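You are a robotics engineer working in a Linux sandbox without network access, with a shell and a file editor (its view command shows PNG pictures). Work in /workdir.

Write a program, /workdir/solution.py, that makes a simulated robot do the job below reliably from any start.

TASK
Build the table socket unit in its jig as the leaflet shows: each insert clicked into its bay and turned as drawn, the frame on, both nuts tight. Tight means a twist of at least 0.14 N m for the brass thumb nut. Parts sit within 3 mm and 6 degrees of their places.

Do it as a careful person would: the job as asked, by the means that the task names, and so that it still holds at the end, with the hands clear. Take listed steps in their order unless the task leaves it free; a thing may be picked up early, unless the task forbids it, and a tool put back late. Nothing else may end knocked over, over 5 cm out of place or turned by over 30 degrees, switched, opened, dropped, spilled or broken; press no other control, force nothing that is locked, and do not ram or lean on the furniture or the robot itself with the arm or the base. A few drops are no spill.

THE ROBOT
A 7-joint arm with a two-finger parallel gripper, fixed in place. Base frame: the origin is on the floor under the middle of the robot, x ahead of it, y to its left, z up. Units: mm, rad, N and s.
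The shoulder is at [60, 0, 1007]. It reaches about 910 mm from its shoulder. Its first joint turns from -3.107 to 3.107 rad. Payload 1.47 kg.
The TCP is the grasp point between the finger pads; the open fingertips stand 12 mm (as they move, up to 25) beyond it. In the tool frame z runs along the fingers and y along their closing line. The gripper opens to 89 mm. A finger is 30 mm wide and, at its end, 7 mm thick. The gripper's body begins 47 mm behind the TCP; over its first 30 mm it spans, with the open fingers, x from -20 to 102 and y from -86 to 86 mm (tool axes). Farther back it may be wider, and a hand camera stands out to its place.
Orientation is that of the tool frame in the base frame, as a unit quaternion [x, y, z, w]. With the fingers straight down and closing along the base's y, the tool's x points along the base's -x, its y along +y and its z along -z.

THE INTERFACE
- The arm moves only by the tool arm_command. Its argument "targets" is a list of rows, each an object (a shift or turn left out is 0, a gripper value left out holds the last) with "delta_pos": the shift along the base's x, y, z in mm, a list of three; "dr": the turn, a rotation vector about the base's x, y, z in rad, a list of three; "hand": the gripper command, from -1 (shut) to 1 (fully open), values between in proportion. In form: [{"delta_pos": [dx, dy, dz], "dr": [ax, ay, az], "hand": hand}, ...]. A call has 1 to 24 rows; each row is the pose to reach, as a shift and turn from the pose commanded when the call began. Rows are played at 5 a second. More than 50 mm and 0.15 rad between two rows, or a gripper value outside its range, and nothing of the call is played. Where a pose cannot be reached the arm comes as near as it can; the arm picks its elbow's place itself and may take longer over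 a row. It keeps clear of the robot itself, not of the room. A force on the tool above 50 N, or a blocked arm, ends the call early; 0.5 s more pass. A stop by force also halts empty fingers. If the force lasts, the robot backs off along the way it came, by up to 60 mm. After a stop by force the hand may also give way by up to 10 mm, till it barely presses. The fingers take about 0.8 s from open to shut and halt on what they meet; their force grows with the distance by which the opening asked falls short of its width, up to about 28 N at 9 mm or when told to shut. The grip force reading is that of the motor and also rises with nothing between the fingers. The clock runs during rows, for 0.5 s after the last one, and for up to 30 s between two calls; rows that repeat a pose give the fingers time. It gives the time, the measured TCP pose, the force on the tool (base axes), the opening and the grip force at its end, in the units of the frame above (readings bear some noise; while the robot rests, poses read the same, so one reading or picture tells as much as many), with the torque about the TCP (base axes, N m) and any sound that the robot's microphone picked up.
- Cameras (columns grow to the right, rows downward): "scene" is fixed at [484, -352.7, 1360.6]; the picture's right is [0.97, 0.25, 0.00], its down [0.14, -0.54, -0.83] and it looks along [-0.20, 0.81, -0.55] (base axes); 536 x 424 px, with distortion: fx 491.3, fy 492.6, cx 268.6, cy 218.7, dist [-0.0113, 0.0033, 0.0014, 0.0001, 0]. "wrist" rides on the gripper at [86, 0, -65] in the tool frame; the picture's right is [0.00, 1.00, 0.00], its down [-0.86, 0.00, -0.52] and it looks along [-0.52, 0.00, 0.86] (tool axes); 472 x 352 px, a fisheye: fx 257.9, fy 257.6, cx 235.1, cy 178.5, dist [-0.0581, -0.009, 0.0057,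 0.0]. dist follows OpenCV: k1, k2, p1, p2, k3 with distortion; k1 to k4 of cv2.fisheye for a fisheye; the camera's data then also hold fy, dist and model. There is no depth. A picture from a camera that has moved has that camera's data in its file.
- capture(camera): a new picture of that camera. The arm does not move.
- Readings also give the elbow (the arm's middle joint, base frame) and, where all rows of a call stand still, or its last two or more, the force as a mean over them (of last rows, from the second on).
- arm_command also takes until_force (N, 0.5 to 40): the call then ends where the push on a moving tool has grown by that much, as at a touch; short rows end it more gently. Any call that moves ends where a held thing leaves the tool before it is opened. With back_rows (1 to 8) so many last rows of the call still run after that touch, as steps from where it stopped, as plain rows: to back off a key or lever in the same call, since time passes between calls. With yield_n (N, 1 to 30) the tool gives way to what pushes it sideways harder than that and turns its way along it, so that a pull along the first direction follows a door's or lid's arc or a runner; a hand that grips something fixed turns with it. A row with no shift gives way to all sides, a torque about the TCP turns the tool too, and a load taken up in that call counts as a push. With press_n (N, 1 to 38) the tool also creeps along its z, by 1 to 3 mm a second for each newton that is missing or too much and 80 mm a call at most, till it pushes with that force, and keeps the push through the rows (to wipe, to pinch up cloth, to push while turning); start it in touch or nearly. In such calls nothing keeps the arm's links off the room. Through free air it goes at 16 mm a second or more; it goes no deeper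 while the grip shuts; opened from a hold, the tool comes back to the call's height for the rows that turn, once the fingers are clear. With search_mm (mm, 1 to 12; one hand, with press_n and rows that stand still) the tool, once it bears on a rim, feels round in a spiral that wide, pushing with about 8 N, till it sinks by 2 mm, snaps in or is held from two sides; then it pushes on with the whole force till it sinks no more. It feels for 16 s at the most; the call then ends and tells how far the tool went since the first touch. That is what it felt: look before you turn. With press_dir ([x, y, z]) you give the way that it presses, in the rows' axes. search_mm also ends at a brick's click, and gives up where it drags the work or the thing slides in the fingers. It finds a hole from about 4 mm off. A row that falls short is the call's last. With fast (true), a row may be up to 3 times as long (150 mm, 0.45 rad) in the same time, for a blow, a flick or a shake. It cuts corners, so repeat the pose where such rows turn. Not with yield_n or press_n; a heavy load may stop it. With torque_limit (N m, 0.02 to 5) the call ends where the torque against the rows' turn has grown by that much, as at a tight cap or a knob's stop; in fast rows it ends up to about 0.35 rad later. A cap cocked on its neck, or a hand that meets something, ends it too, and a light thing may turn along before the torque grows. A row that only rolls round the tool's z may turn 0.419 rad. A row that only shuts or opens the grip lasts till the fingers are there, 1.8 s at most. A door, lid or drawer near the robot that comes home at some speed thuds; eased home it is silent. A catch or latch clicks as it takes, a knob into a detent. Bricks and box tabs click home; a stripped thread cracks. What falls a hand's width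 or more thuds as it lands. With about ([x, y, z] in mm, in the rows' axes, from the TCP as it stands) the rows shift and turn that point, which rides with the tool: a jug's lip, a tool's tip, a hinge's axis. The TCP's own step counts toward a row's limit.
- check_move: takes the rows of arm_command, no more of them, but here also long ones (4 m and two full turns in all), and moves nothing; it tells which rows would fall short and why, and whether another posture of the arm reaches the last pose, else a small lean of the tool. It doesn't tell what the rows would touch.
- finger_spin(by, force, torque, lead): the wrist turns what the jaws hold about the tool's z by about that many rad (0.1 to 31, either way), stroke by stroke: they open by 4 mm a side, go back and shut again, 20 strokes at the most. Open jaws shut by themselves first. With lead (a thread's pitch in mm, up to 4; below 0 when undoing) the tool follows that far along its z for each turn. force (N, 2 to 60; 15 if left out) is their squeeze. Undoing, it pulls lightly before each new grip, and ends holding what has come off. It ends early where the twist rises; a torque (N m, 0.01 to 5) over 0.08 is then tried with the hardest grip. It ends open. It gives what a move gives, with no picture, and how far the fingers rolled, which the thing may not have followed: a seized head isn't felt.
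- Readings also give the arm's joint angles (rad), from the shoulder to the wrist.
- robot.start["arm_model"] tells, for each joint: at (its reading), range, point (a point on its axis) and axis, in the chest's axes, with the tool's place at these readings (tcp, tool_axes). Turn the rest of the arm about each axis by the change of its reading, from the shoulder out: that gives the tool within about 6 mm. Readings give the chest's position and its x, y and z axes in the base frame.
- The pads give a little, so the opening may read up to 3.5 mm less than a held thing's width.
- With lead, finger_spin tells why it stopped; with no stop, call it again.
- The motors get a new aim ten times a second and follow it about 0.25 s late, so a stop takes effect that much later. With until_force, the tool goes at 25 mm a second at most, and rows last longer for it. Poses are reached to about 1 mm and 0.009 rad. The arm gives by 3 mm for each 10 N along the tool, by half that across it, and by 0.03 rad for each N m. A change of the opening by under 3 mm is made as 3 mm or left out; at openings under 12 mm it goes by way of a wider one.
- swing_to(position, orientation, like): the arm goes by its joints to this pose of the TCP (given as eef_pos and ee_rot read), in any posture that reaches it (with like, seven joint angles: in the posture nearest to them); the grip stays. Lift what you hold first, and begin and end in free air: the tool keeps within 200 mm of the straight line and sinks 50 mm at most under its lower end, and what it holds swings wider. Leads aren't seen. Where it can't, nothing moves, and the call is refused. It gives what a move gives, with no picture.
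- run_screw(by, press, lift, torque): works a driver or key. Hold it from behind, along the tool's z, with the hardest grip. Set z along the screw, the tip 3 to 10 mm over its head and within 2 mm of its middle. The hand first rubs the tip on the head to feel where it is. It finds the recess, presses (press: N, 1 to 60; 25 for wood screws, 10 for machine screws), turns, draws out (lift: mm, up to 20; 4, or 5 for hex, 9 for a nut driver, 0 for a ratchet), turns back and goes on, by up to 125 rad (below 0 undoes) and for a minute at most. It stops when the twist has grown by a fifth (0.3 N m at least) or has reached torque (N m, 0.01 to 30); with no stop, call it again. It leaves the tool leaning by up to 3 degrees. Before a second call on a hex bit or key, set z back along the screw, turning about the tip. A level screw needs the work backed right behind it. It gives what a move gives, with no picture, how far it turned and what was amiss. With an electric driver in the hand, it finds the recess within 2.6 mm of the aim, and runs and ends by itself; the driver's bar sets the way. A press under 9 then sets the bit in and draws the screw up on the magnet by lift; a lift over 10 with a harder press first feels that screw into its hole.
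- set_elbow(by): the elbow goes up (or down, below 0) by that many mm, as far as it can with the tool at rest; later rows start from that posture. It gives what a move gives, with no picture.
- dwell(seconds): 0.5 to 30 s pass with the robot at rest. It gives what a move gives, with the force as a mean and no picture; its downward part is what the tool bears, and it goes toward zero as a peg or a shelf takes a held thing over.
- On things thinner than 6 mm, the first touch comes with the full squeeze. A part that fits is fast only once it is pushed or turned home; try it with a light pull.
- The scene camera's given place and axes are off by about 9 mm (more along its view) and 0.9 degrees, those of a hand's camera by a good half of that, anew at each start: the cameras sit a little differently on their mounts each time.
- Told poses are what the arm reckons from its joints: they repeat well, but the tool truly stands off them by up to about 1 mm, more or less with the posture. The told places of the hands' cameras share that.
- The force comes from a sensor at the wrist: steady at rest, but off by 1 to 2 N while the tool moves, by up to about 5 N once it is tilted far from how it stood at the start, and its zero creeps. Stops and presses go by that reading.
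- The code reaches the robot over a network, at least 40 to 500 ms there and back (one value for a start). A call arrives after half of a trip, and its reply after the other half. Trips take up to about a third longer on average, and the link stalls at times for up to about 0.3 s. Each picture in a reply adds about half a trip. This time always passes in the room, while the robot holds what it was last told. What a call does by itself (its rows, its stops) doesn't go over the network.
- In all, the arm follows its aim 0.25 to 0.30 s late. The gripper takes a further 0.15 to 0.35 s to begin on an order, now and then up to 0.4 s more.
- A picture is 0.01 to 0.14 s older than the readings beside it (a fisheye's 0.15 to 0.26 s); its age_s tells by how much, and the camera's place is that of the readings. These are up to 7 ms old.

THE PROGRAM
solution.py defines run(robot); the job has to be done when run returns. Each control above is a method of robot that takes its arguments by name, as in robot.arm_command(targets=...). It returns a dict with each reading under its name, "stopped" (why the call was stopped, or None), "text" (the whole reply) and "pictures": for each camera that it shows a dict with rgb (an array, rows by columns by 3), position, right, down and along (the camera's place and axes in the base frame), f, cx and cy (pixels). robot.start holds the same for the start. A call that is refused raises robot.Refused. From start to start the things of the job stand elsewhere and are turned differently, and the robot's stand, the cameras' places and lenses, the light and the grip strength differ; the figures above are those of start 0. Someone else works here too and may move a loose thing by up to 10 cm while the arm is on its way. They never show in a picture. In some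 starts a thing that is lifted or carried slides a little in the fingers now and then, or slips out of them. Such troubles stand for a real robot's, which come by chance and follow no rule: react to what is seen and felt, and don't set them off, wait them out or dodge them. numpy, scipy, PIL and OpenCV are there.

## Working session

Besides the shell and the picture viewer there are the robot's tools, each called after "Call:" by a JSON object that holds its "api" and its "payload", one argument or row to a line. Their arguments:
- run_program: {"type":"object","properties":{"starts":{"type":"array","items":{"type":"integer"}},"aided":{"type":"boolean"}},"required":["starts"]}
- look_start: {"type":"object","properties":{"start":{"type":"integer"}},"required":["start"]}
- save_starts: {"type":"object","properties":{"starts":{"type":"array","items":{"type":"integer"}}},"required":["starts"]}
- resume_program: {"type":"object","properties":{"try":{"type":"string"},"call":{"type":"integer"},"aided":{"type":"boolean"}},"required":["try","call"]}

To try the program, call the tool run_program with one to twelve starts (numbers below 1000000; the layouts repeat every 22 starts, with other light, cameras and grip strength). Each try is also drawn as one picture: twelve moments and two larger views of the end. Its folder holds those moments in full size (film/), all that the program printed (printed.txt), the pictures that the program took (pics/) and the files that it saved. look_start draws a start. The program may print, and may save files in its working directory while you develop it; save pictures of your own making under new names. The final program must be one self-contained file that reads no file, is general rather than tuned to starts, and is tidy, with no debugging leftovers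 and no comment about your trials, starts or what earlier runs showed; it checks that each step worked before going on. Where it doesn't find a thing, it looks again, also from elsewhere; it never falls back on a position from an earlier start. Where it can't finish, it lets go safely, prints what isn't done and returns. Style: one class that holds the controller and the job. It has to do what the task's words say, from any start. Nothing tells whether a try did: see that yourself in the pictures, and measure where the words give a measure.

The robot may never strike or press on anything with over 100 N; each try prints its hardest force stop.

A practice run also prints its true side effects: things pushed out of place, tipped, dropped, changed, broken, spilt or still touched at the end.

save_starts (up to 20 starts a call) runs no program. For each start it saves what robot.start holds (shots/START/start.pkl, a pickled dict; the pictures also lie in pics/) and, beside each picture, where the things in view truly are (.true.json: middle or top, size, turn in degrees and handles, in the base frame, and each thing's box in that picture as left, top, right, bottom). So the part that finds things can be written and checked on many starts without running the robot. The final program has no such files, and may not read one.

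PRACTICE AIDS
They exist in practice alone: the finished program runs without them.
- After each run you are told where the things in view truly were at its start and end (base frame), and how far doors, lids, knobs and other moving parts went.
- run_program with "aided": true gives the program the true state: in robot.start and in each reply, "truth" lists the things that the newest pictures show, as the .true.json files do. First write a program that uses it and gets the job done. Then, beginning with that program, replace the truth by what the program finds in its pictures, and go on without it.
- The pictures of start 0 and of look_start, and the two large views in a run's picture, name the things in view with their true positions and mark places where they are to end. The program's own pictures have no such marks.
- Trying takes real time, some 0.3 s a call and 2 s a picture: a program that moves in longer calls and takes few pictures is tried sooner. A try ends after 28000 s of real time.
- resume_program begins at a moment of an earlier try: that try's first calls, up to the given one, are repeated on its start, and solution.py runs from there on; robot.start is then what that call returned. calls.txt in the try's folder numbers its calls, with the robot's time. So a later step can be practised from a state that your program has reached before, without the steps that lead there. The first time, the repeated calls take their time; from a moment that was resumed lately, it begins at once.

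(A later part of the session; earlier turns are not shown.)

```bash
cd /workdir; cmp solution.py runs/044_start81410/solution.py && cmp solution.py final.py && echo same; cp solution.py tmp/solution_044.py; rm -rf tmp/src_044; cp -r src tmp/src_044; python - <<'EOF'
import cv2,numpy as np,glob
ims=[]
for d in sorted(glob.glob('runs/044_start*')):
    im=cv2.imread(sorted(glob.glob(d+'/film/*.png'))[-1])
    cv2.putText(im,d[-5:],(5,25),0,.8,(0,255,255),2); ims.append(im)
while len(ims)%3: ims.append(ims[0]*0)
cv2.imwrite('tmp/v.png',np.vstack([np.hstack(ims[i:i+3]) for i in range(0,len(ims),3)]))
EOF
grep -n -A22 "^def groove_depth" src/*.py; ls runs/044_start81408/pics/*.png | tail -32 | xargs -n1 basename | tr '\n' ' '; echo; ls runs/044_start81410/pics/*.png | tail -32 | xargs -n1 basename | tr '\n' ' '
```

```text
same
src/e_find.py:213:def groove_depth(view, R, p):
src/e_find.py-214-    """How dark a line runs across the frame's rails at the window's nearer end: only its underside has one."""
src/e_find.py-215-    end = np.sign((view.place - p) @ R[:, 0])
src/e_find.py-216-    grid = np.array(list(product(end * np.arange(88, 106, 0.5), (-27, -26, -25, 25, 26, 27), [6])))
src/e_find.py-217-    tones = np.log(sample(view.tone, project(view, grid @ R.T + p)) + 1).reshape(36, -1).mean(1)
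src/e_find.py-218-    return (np.minimum(tones[:-12], tones[12:]) - tones[6:-6]).max()
src/e_find.py-219-
src/e_find.py-220-
src/e_find.py-221-def read_marks(views, shape, R, p):
src/e_find.py-222-    """Of the poses with the same outline, the one that the marks bear out; and whether they could."""
src/e_find.py-223-    turns = [spin(Z, a) for a in np.arange(0, 2 * np.pi, np.pi / 2 if shape.hollow else np.pi)]
src/e_find.py-224-    poses = [R @ over @ turn for over in (np.eye(3), OVER) for turn in turns]
src/e_find.py-225-    evidence = [[mark_evidence(view, shape, pose, p) for view in views
src/e_find.py-226-                 if pose[:, 2] @ unit(camera_pose(view)[1] - p - 16 * pose[:, 2]) > 0.25] for pose in poses]
src/e_find.py-227-    blank = 0.55 if shape.hollow else 0.35
src/e_find.py-228-    return poses[np.argmax([np.median(seen or blank) for seen in evidence])], any(evidence)
397_wrist.png 402_wrist.png 409_wrist.png 417_wrist.png 423_wrist.png 452_wrist.png 455_wrist.png 464_wrist.png 470_wrist.png 473_wrist.png 478_wrist.png 481_wrist.png 485_wrist.png 492_wrist.png 501_wrist.png 504_wrist.png 512_wrist.png 515_wrist.png 524_wrist.png 527_wrist.png 534_wrist.png 560_wrist.png 563_wrist.png 574_wrist.png 578_wrist.png 582_wrist.png 585_wrist.png 589_wrist.png 597_wrist.png 620_wrist.png 623_wrist.png 630_wrist.png 
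514_wrist.png 517_wrist.png 546_wrist.png 549_wrist.png 556_wrist.png 564_wrist.png 567_wrist.png 576_wrist.png 584_wrist.png 589_wrist.png 616_wrist.png 619_wrist.png 626_wrist.png 652_wrist.png 655_wrist.png 663_wrist.png 666_wrist.png 675_wrist.png 678_wrist.png 685_wrist.png 698_wrist.png 712_wrist.png 715_wrist.png 724_wrist.png 728_wrist.png 736_wrist.png 763_wrist.png 766_wrist.png 773_wrist.png 781_wrist.png 785_wrist.png 793_wrist.png 
```

View /workdir/tmp/v.png

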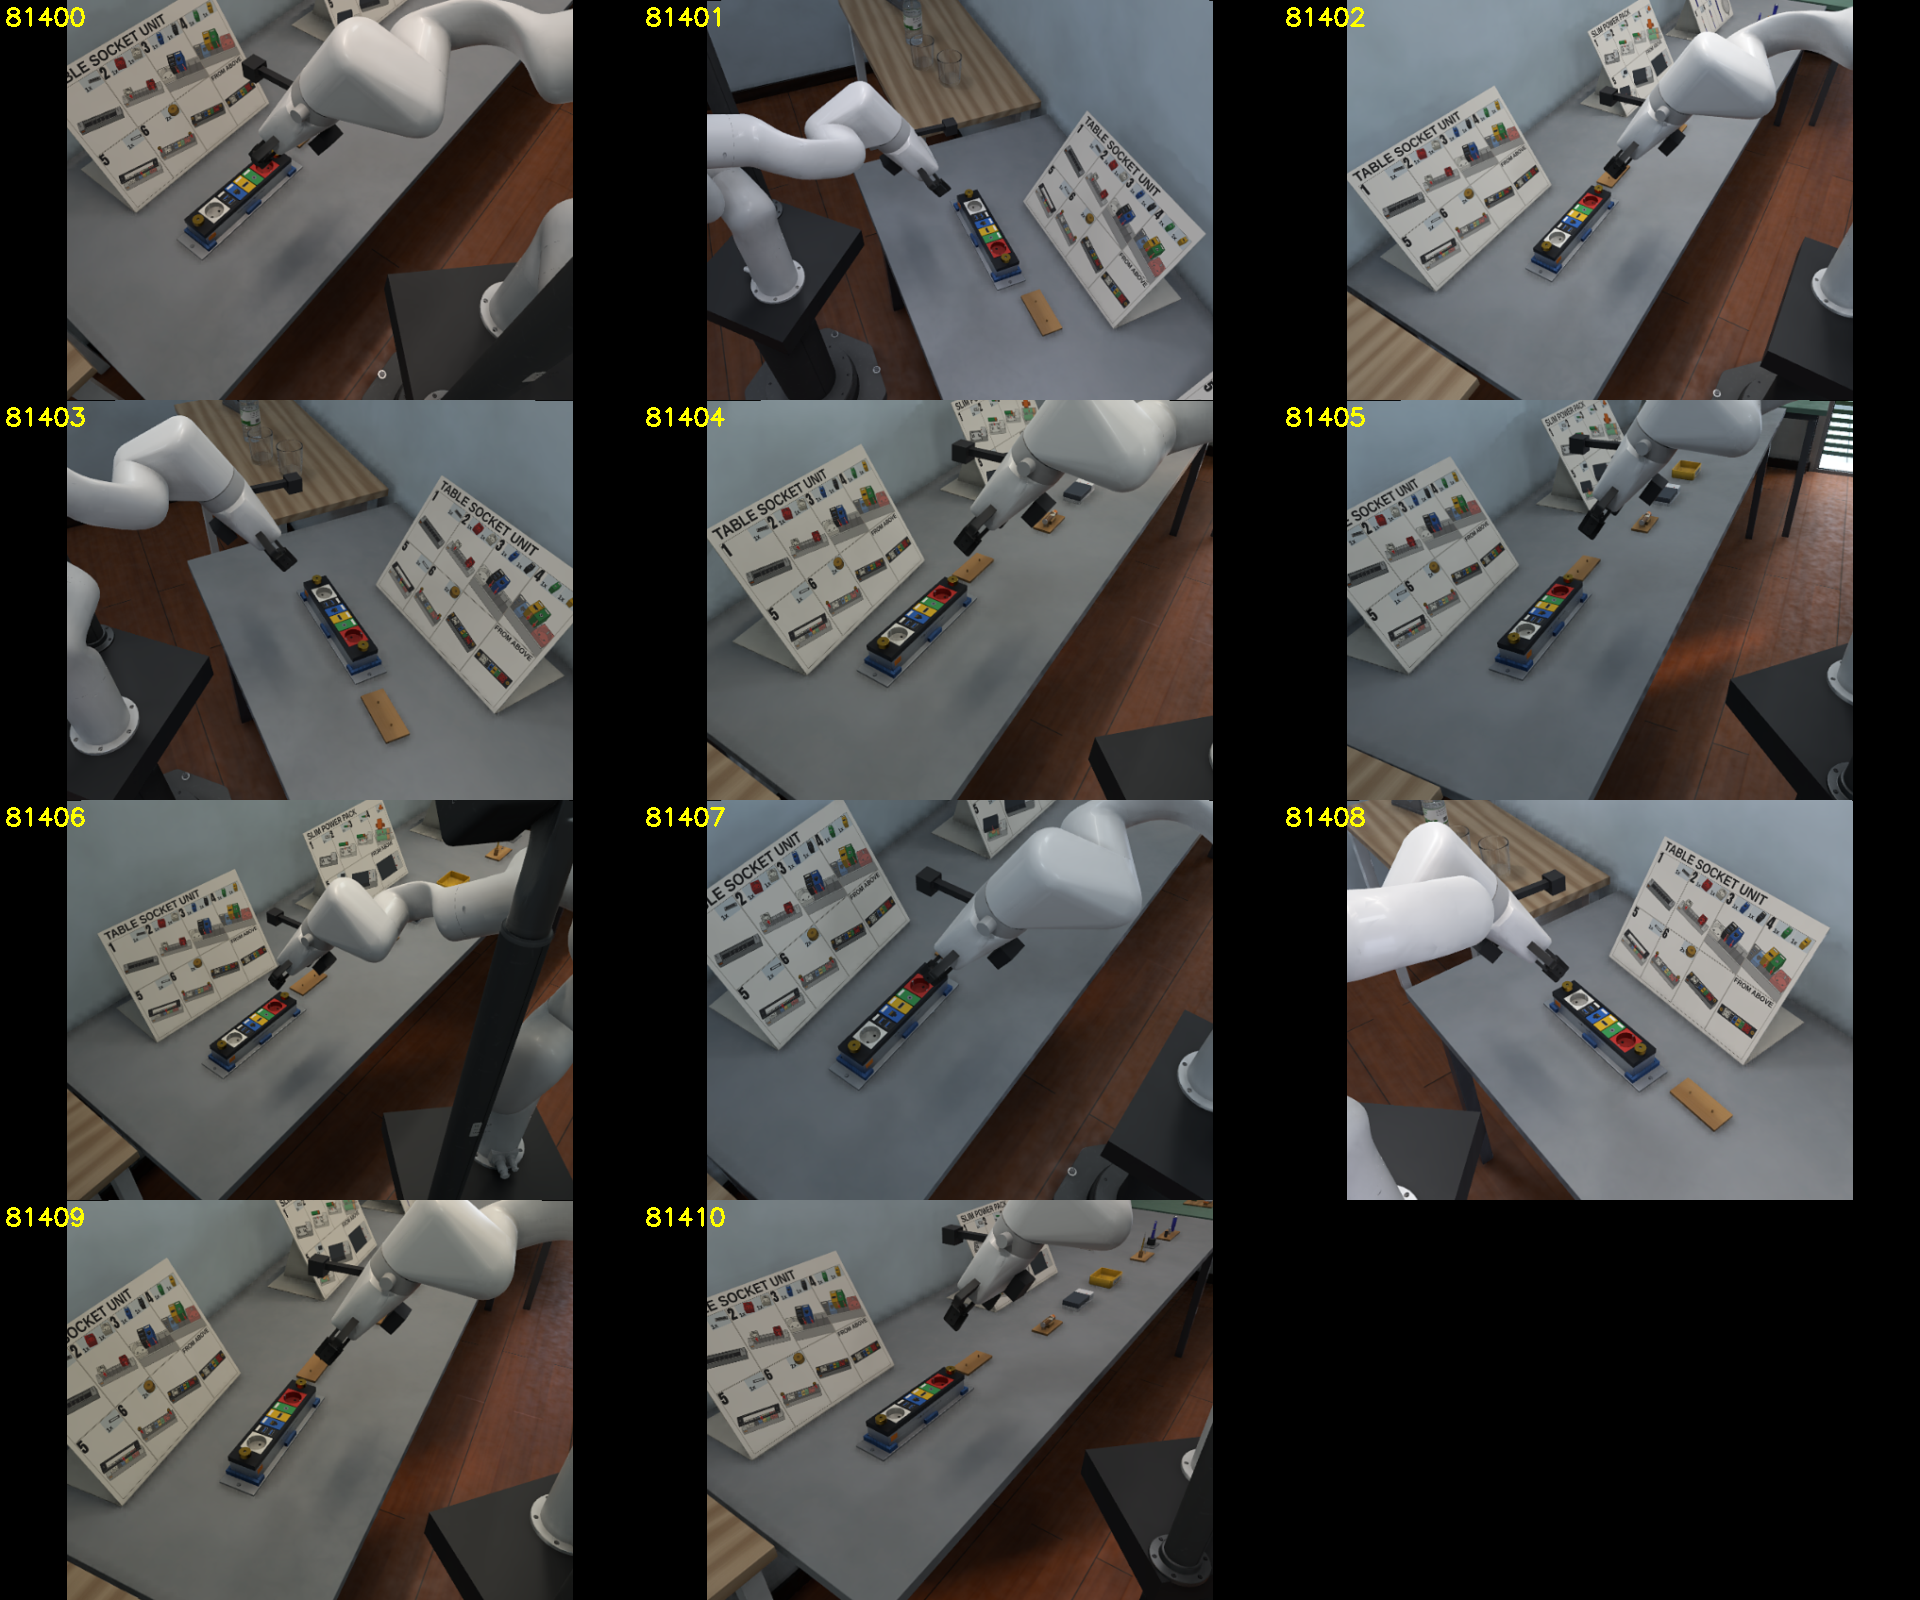

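```bash
cd /workdir; ls runs/044_start81401/pics/*.png | tail -34 | xargs -n1 basename | cut -c1-3 | tr '\n' ' '; python - <<'EOF'
import cv2,numpy as np,glob,os
def sheet(items,out):
    ims=[]
    for r,n in items:
        im=np.clip(cv2.imread(f'runs/044_start{r}/pics/{n}_wrist.png')*1.35,0,255).astype(np.uint8); cv2.putText(im,f'{r} {n}',(5,20),0,.6,(0,255,255),2); ims.append(im)
    while len(ims)%4: ims.append(ims[0]*0)
    cv2.imwrite(out,np.vstack([np.hstack(ims[i:i+4]) for i in range(0,len(ims),4)]))
sheet([(81408,n) for n in (455,464,470,473,481,492,501,504,512,524,527,534)],'tmp/v.png')
sheet([(81410,n) for n in (652,655,663,666,678,685,698,712,724,728,736,763)],'tmp/v2.png')
EOF
```

```text
475 479 482 487 494 520 523 531 554 558 570 574 578 583 589 596 604 608 612 617 622 629 637 641 645 650 655 662 670 674 677 682 685 693 
```

View /workdir/tmp/v.png

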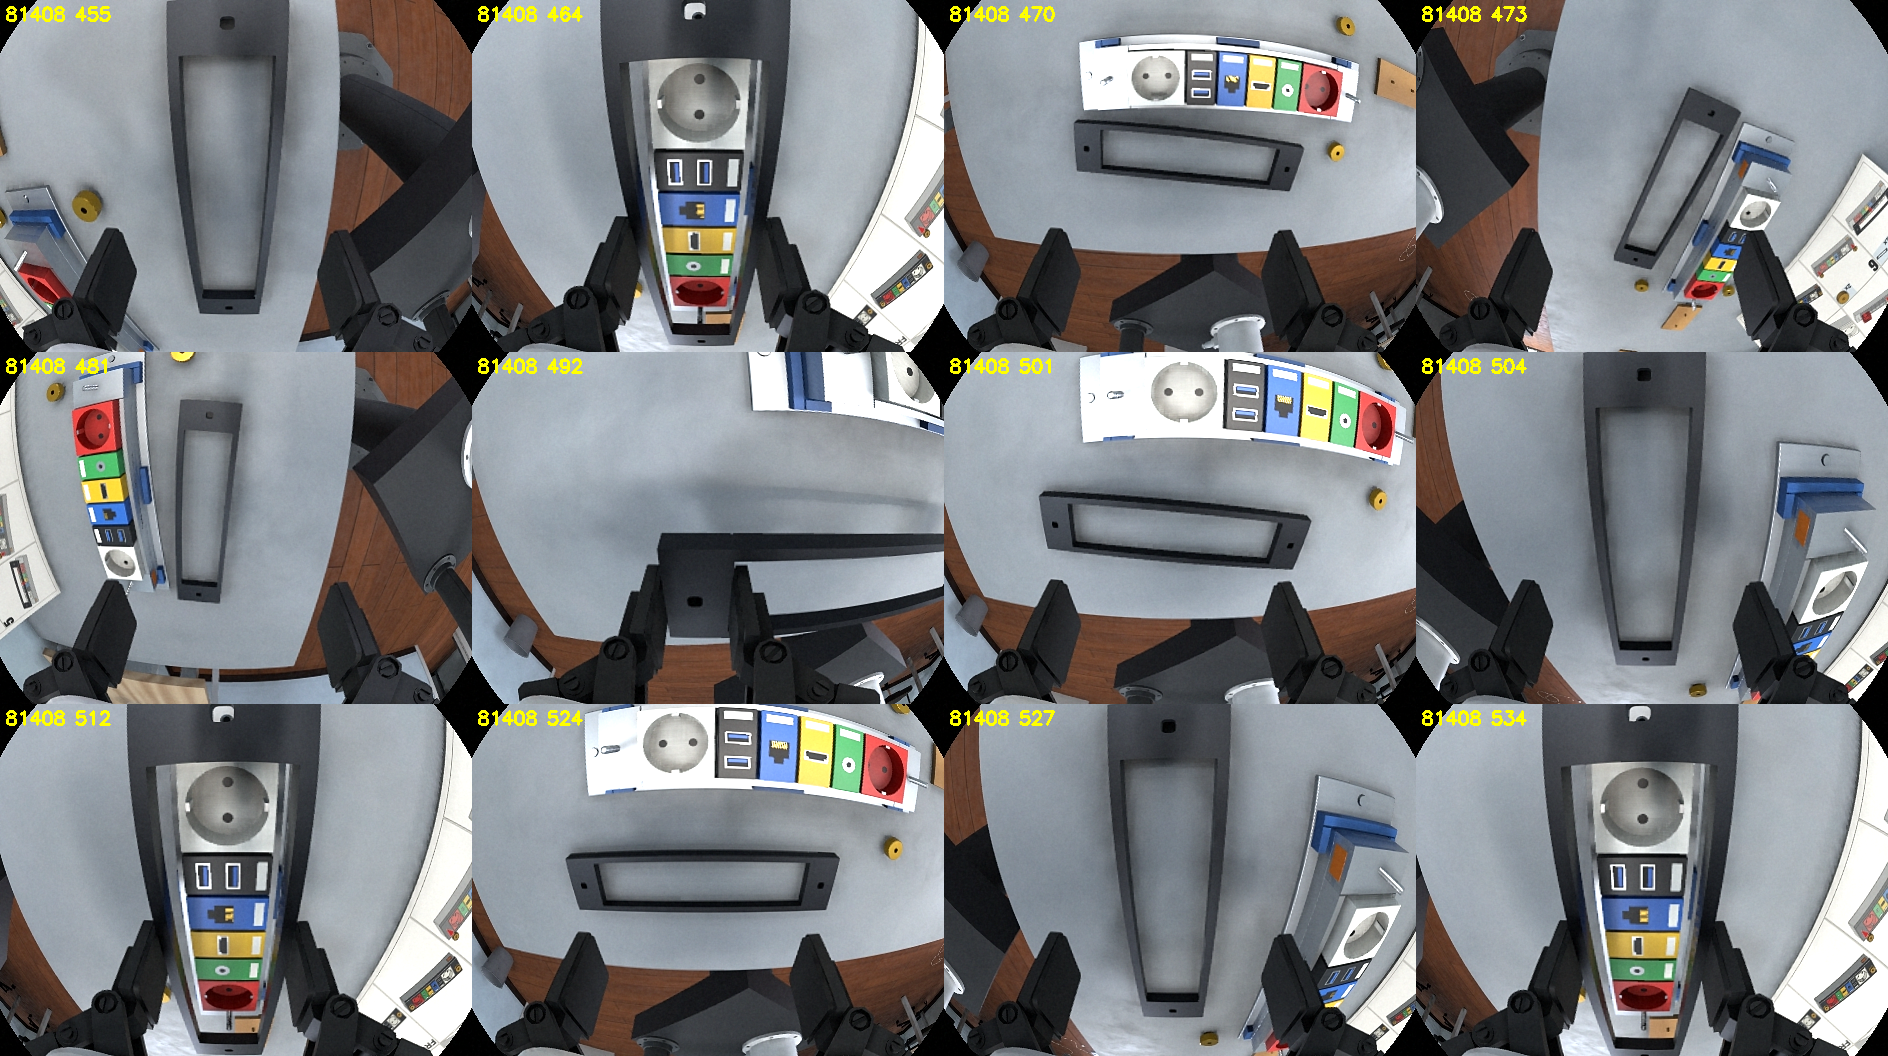

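View /workdir/tmp/v2.png

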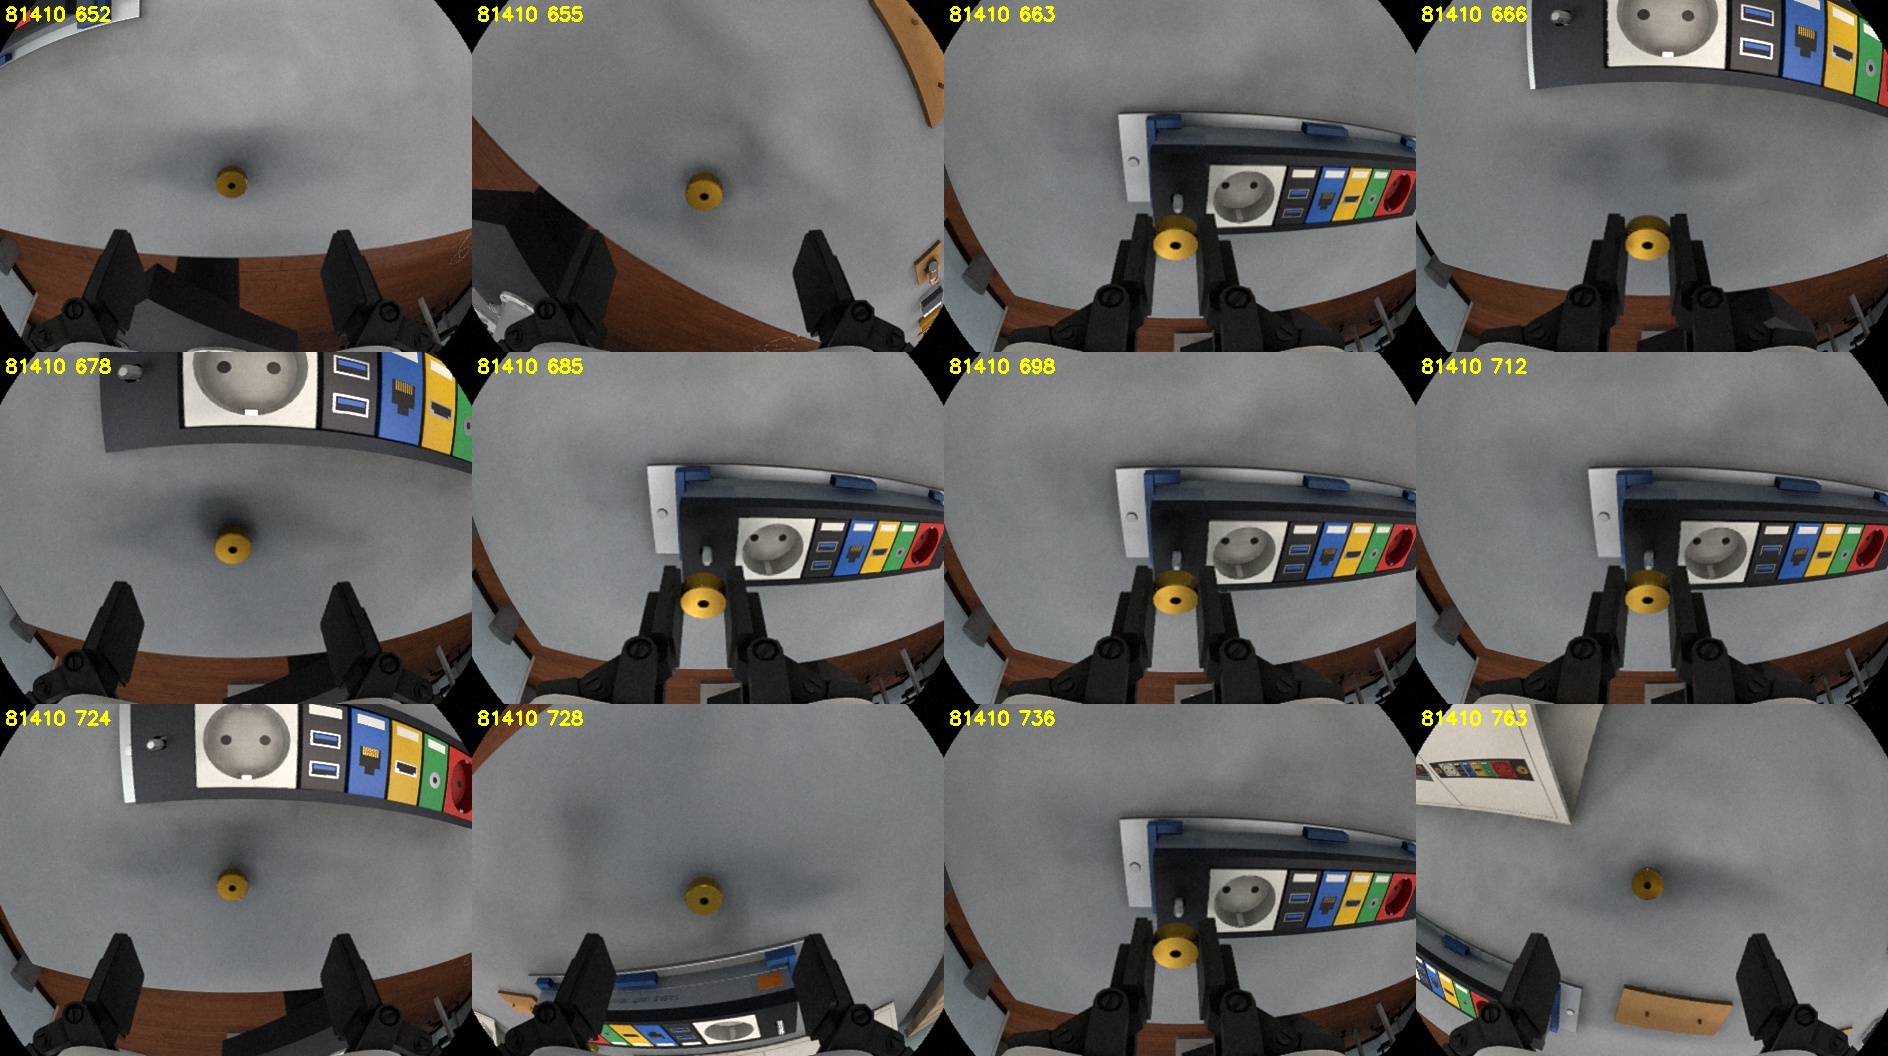

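```bash
cd /workdir; python - <<'EOF'
import cv2,numpy as np,glob,os
fs=[f for f in sorted(glob.glob('runs/044_start81401/pics/*_wrist.png')) if 440<=int(os.path.basename(f)[:3])<=531][-12:]
ims=[]
for f in fs:
    im=np.clip(cv2.imread(f)*1.5,0,255).astype(np.uint8); cv2.putText(im,os.path.basename(f)[:3],(5,20),0,.7,(0,255,255),2); ims.append(im)
while len(ims)%4: ims.append(ims[0]*0)
cv2.imwrite('tmp/v.png',np.vstack([np.hstack(ims[i:i+4]) for i in range(0,len(ims),4)]))
EOF
```

```text
(no output)
```

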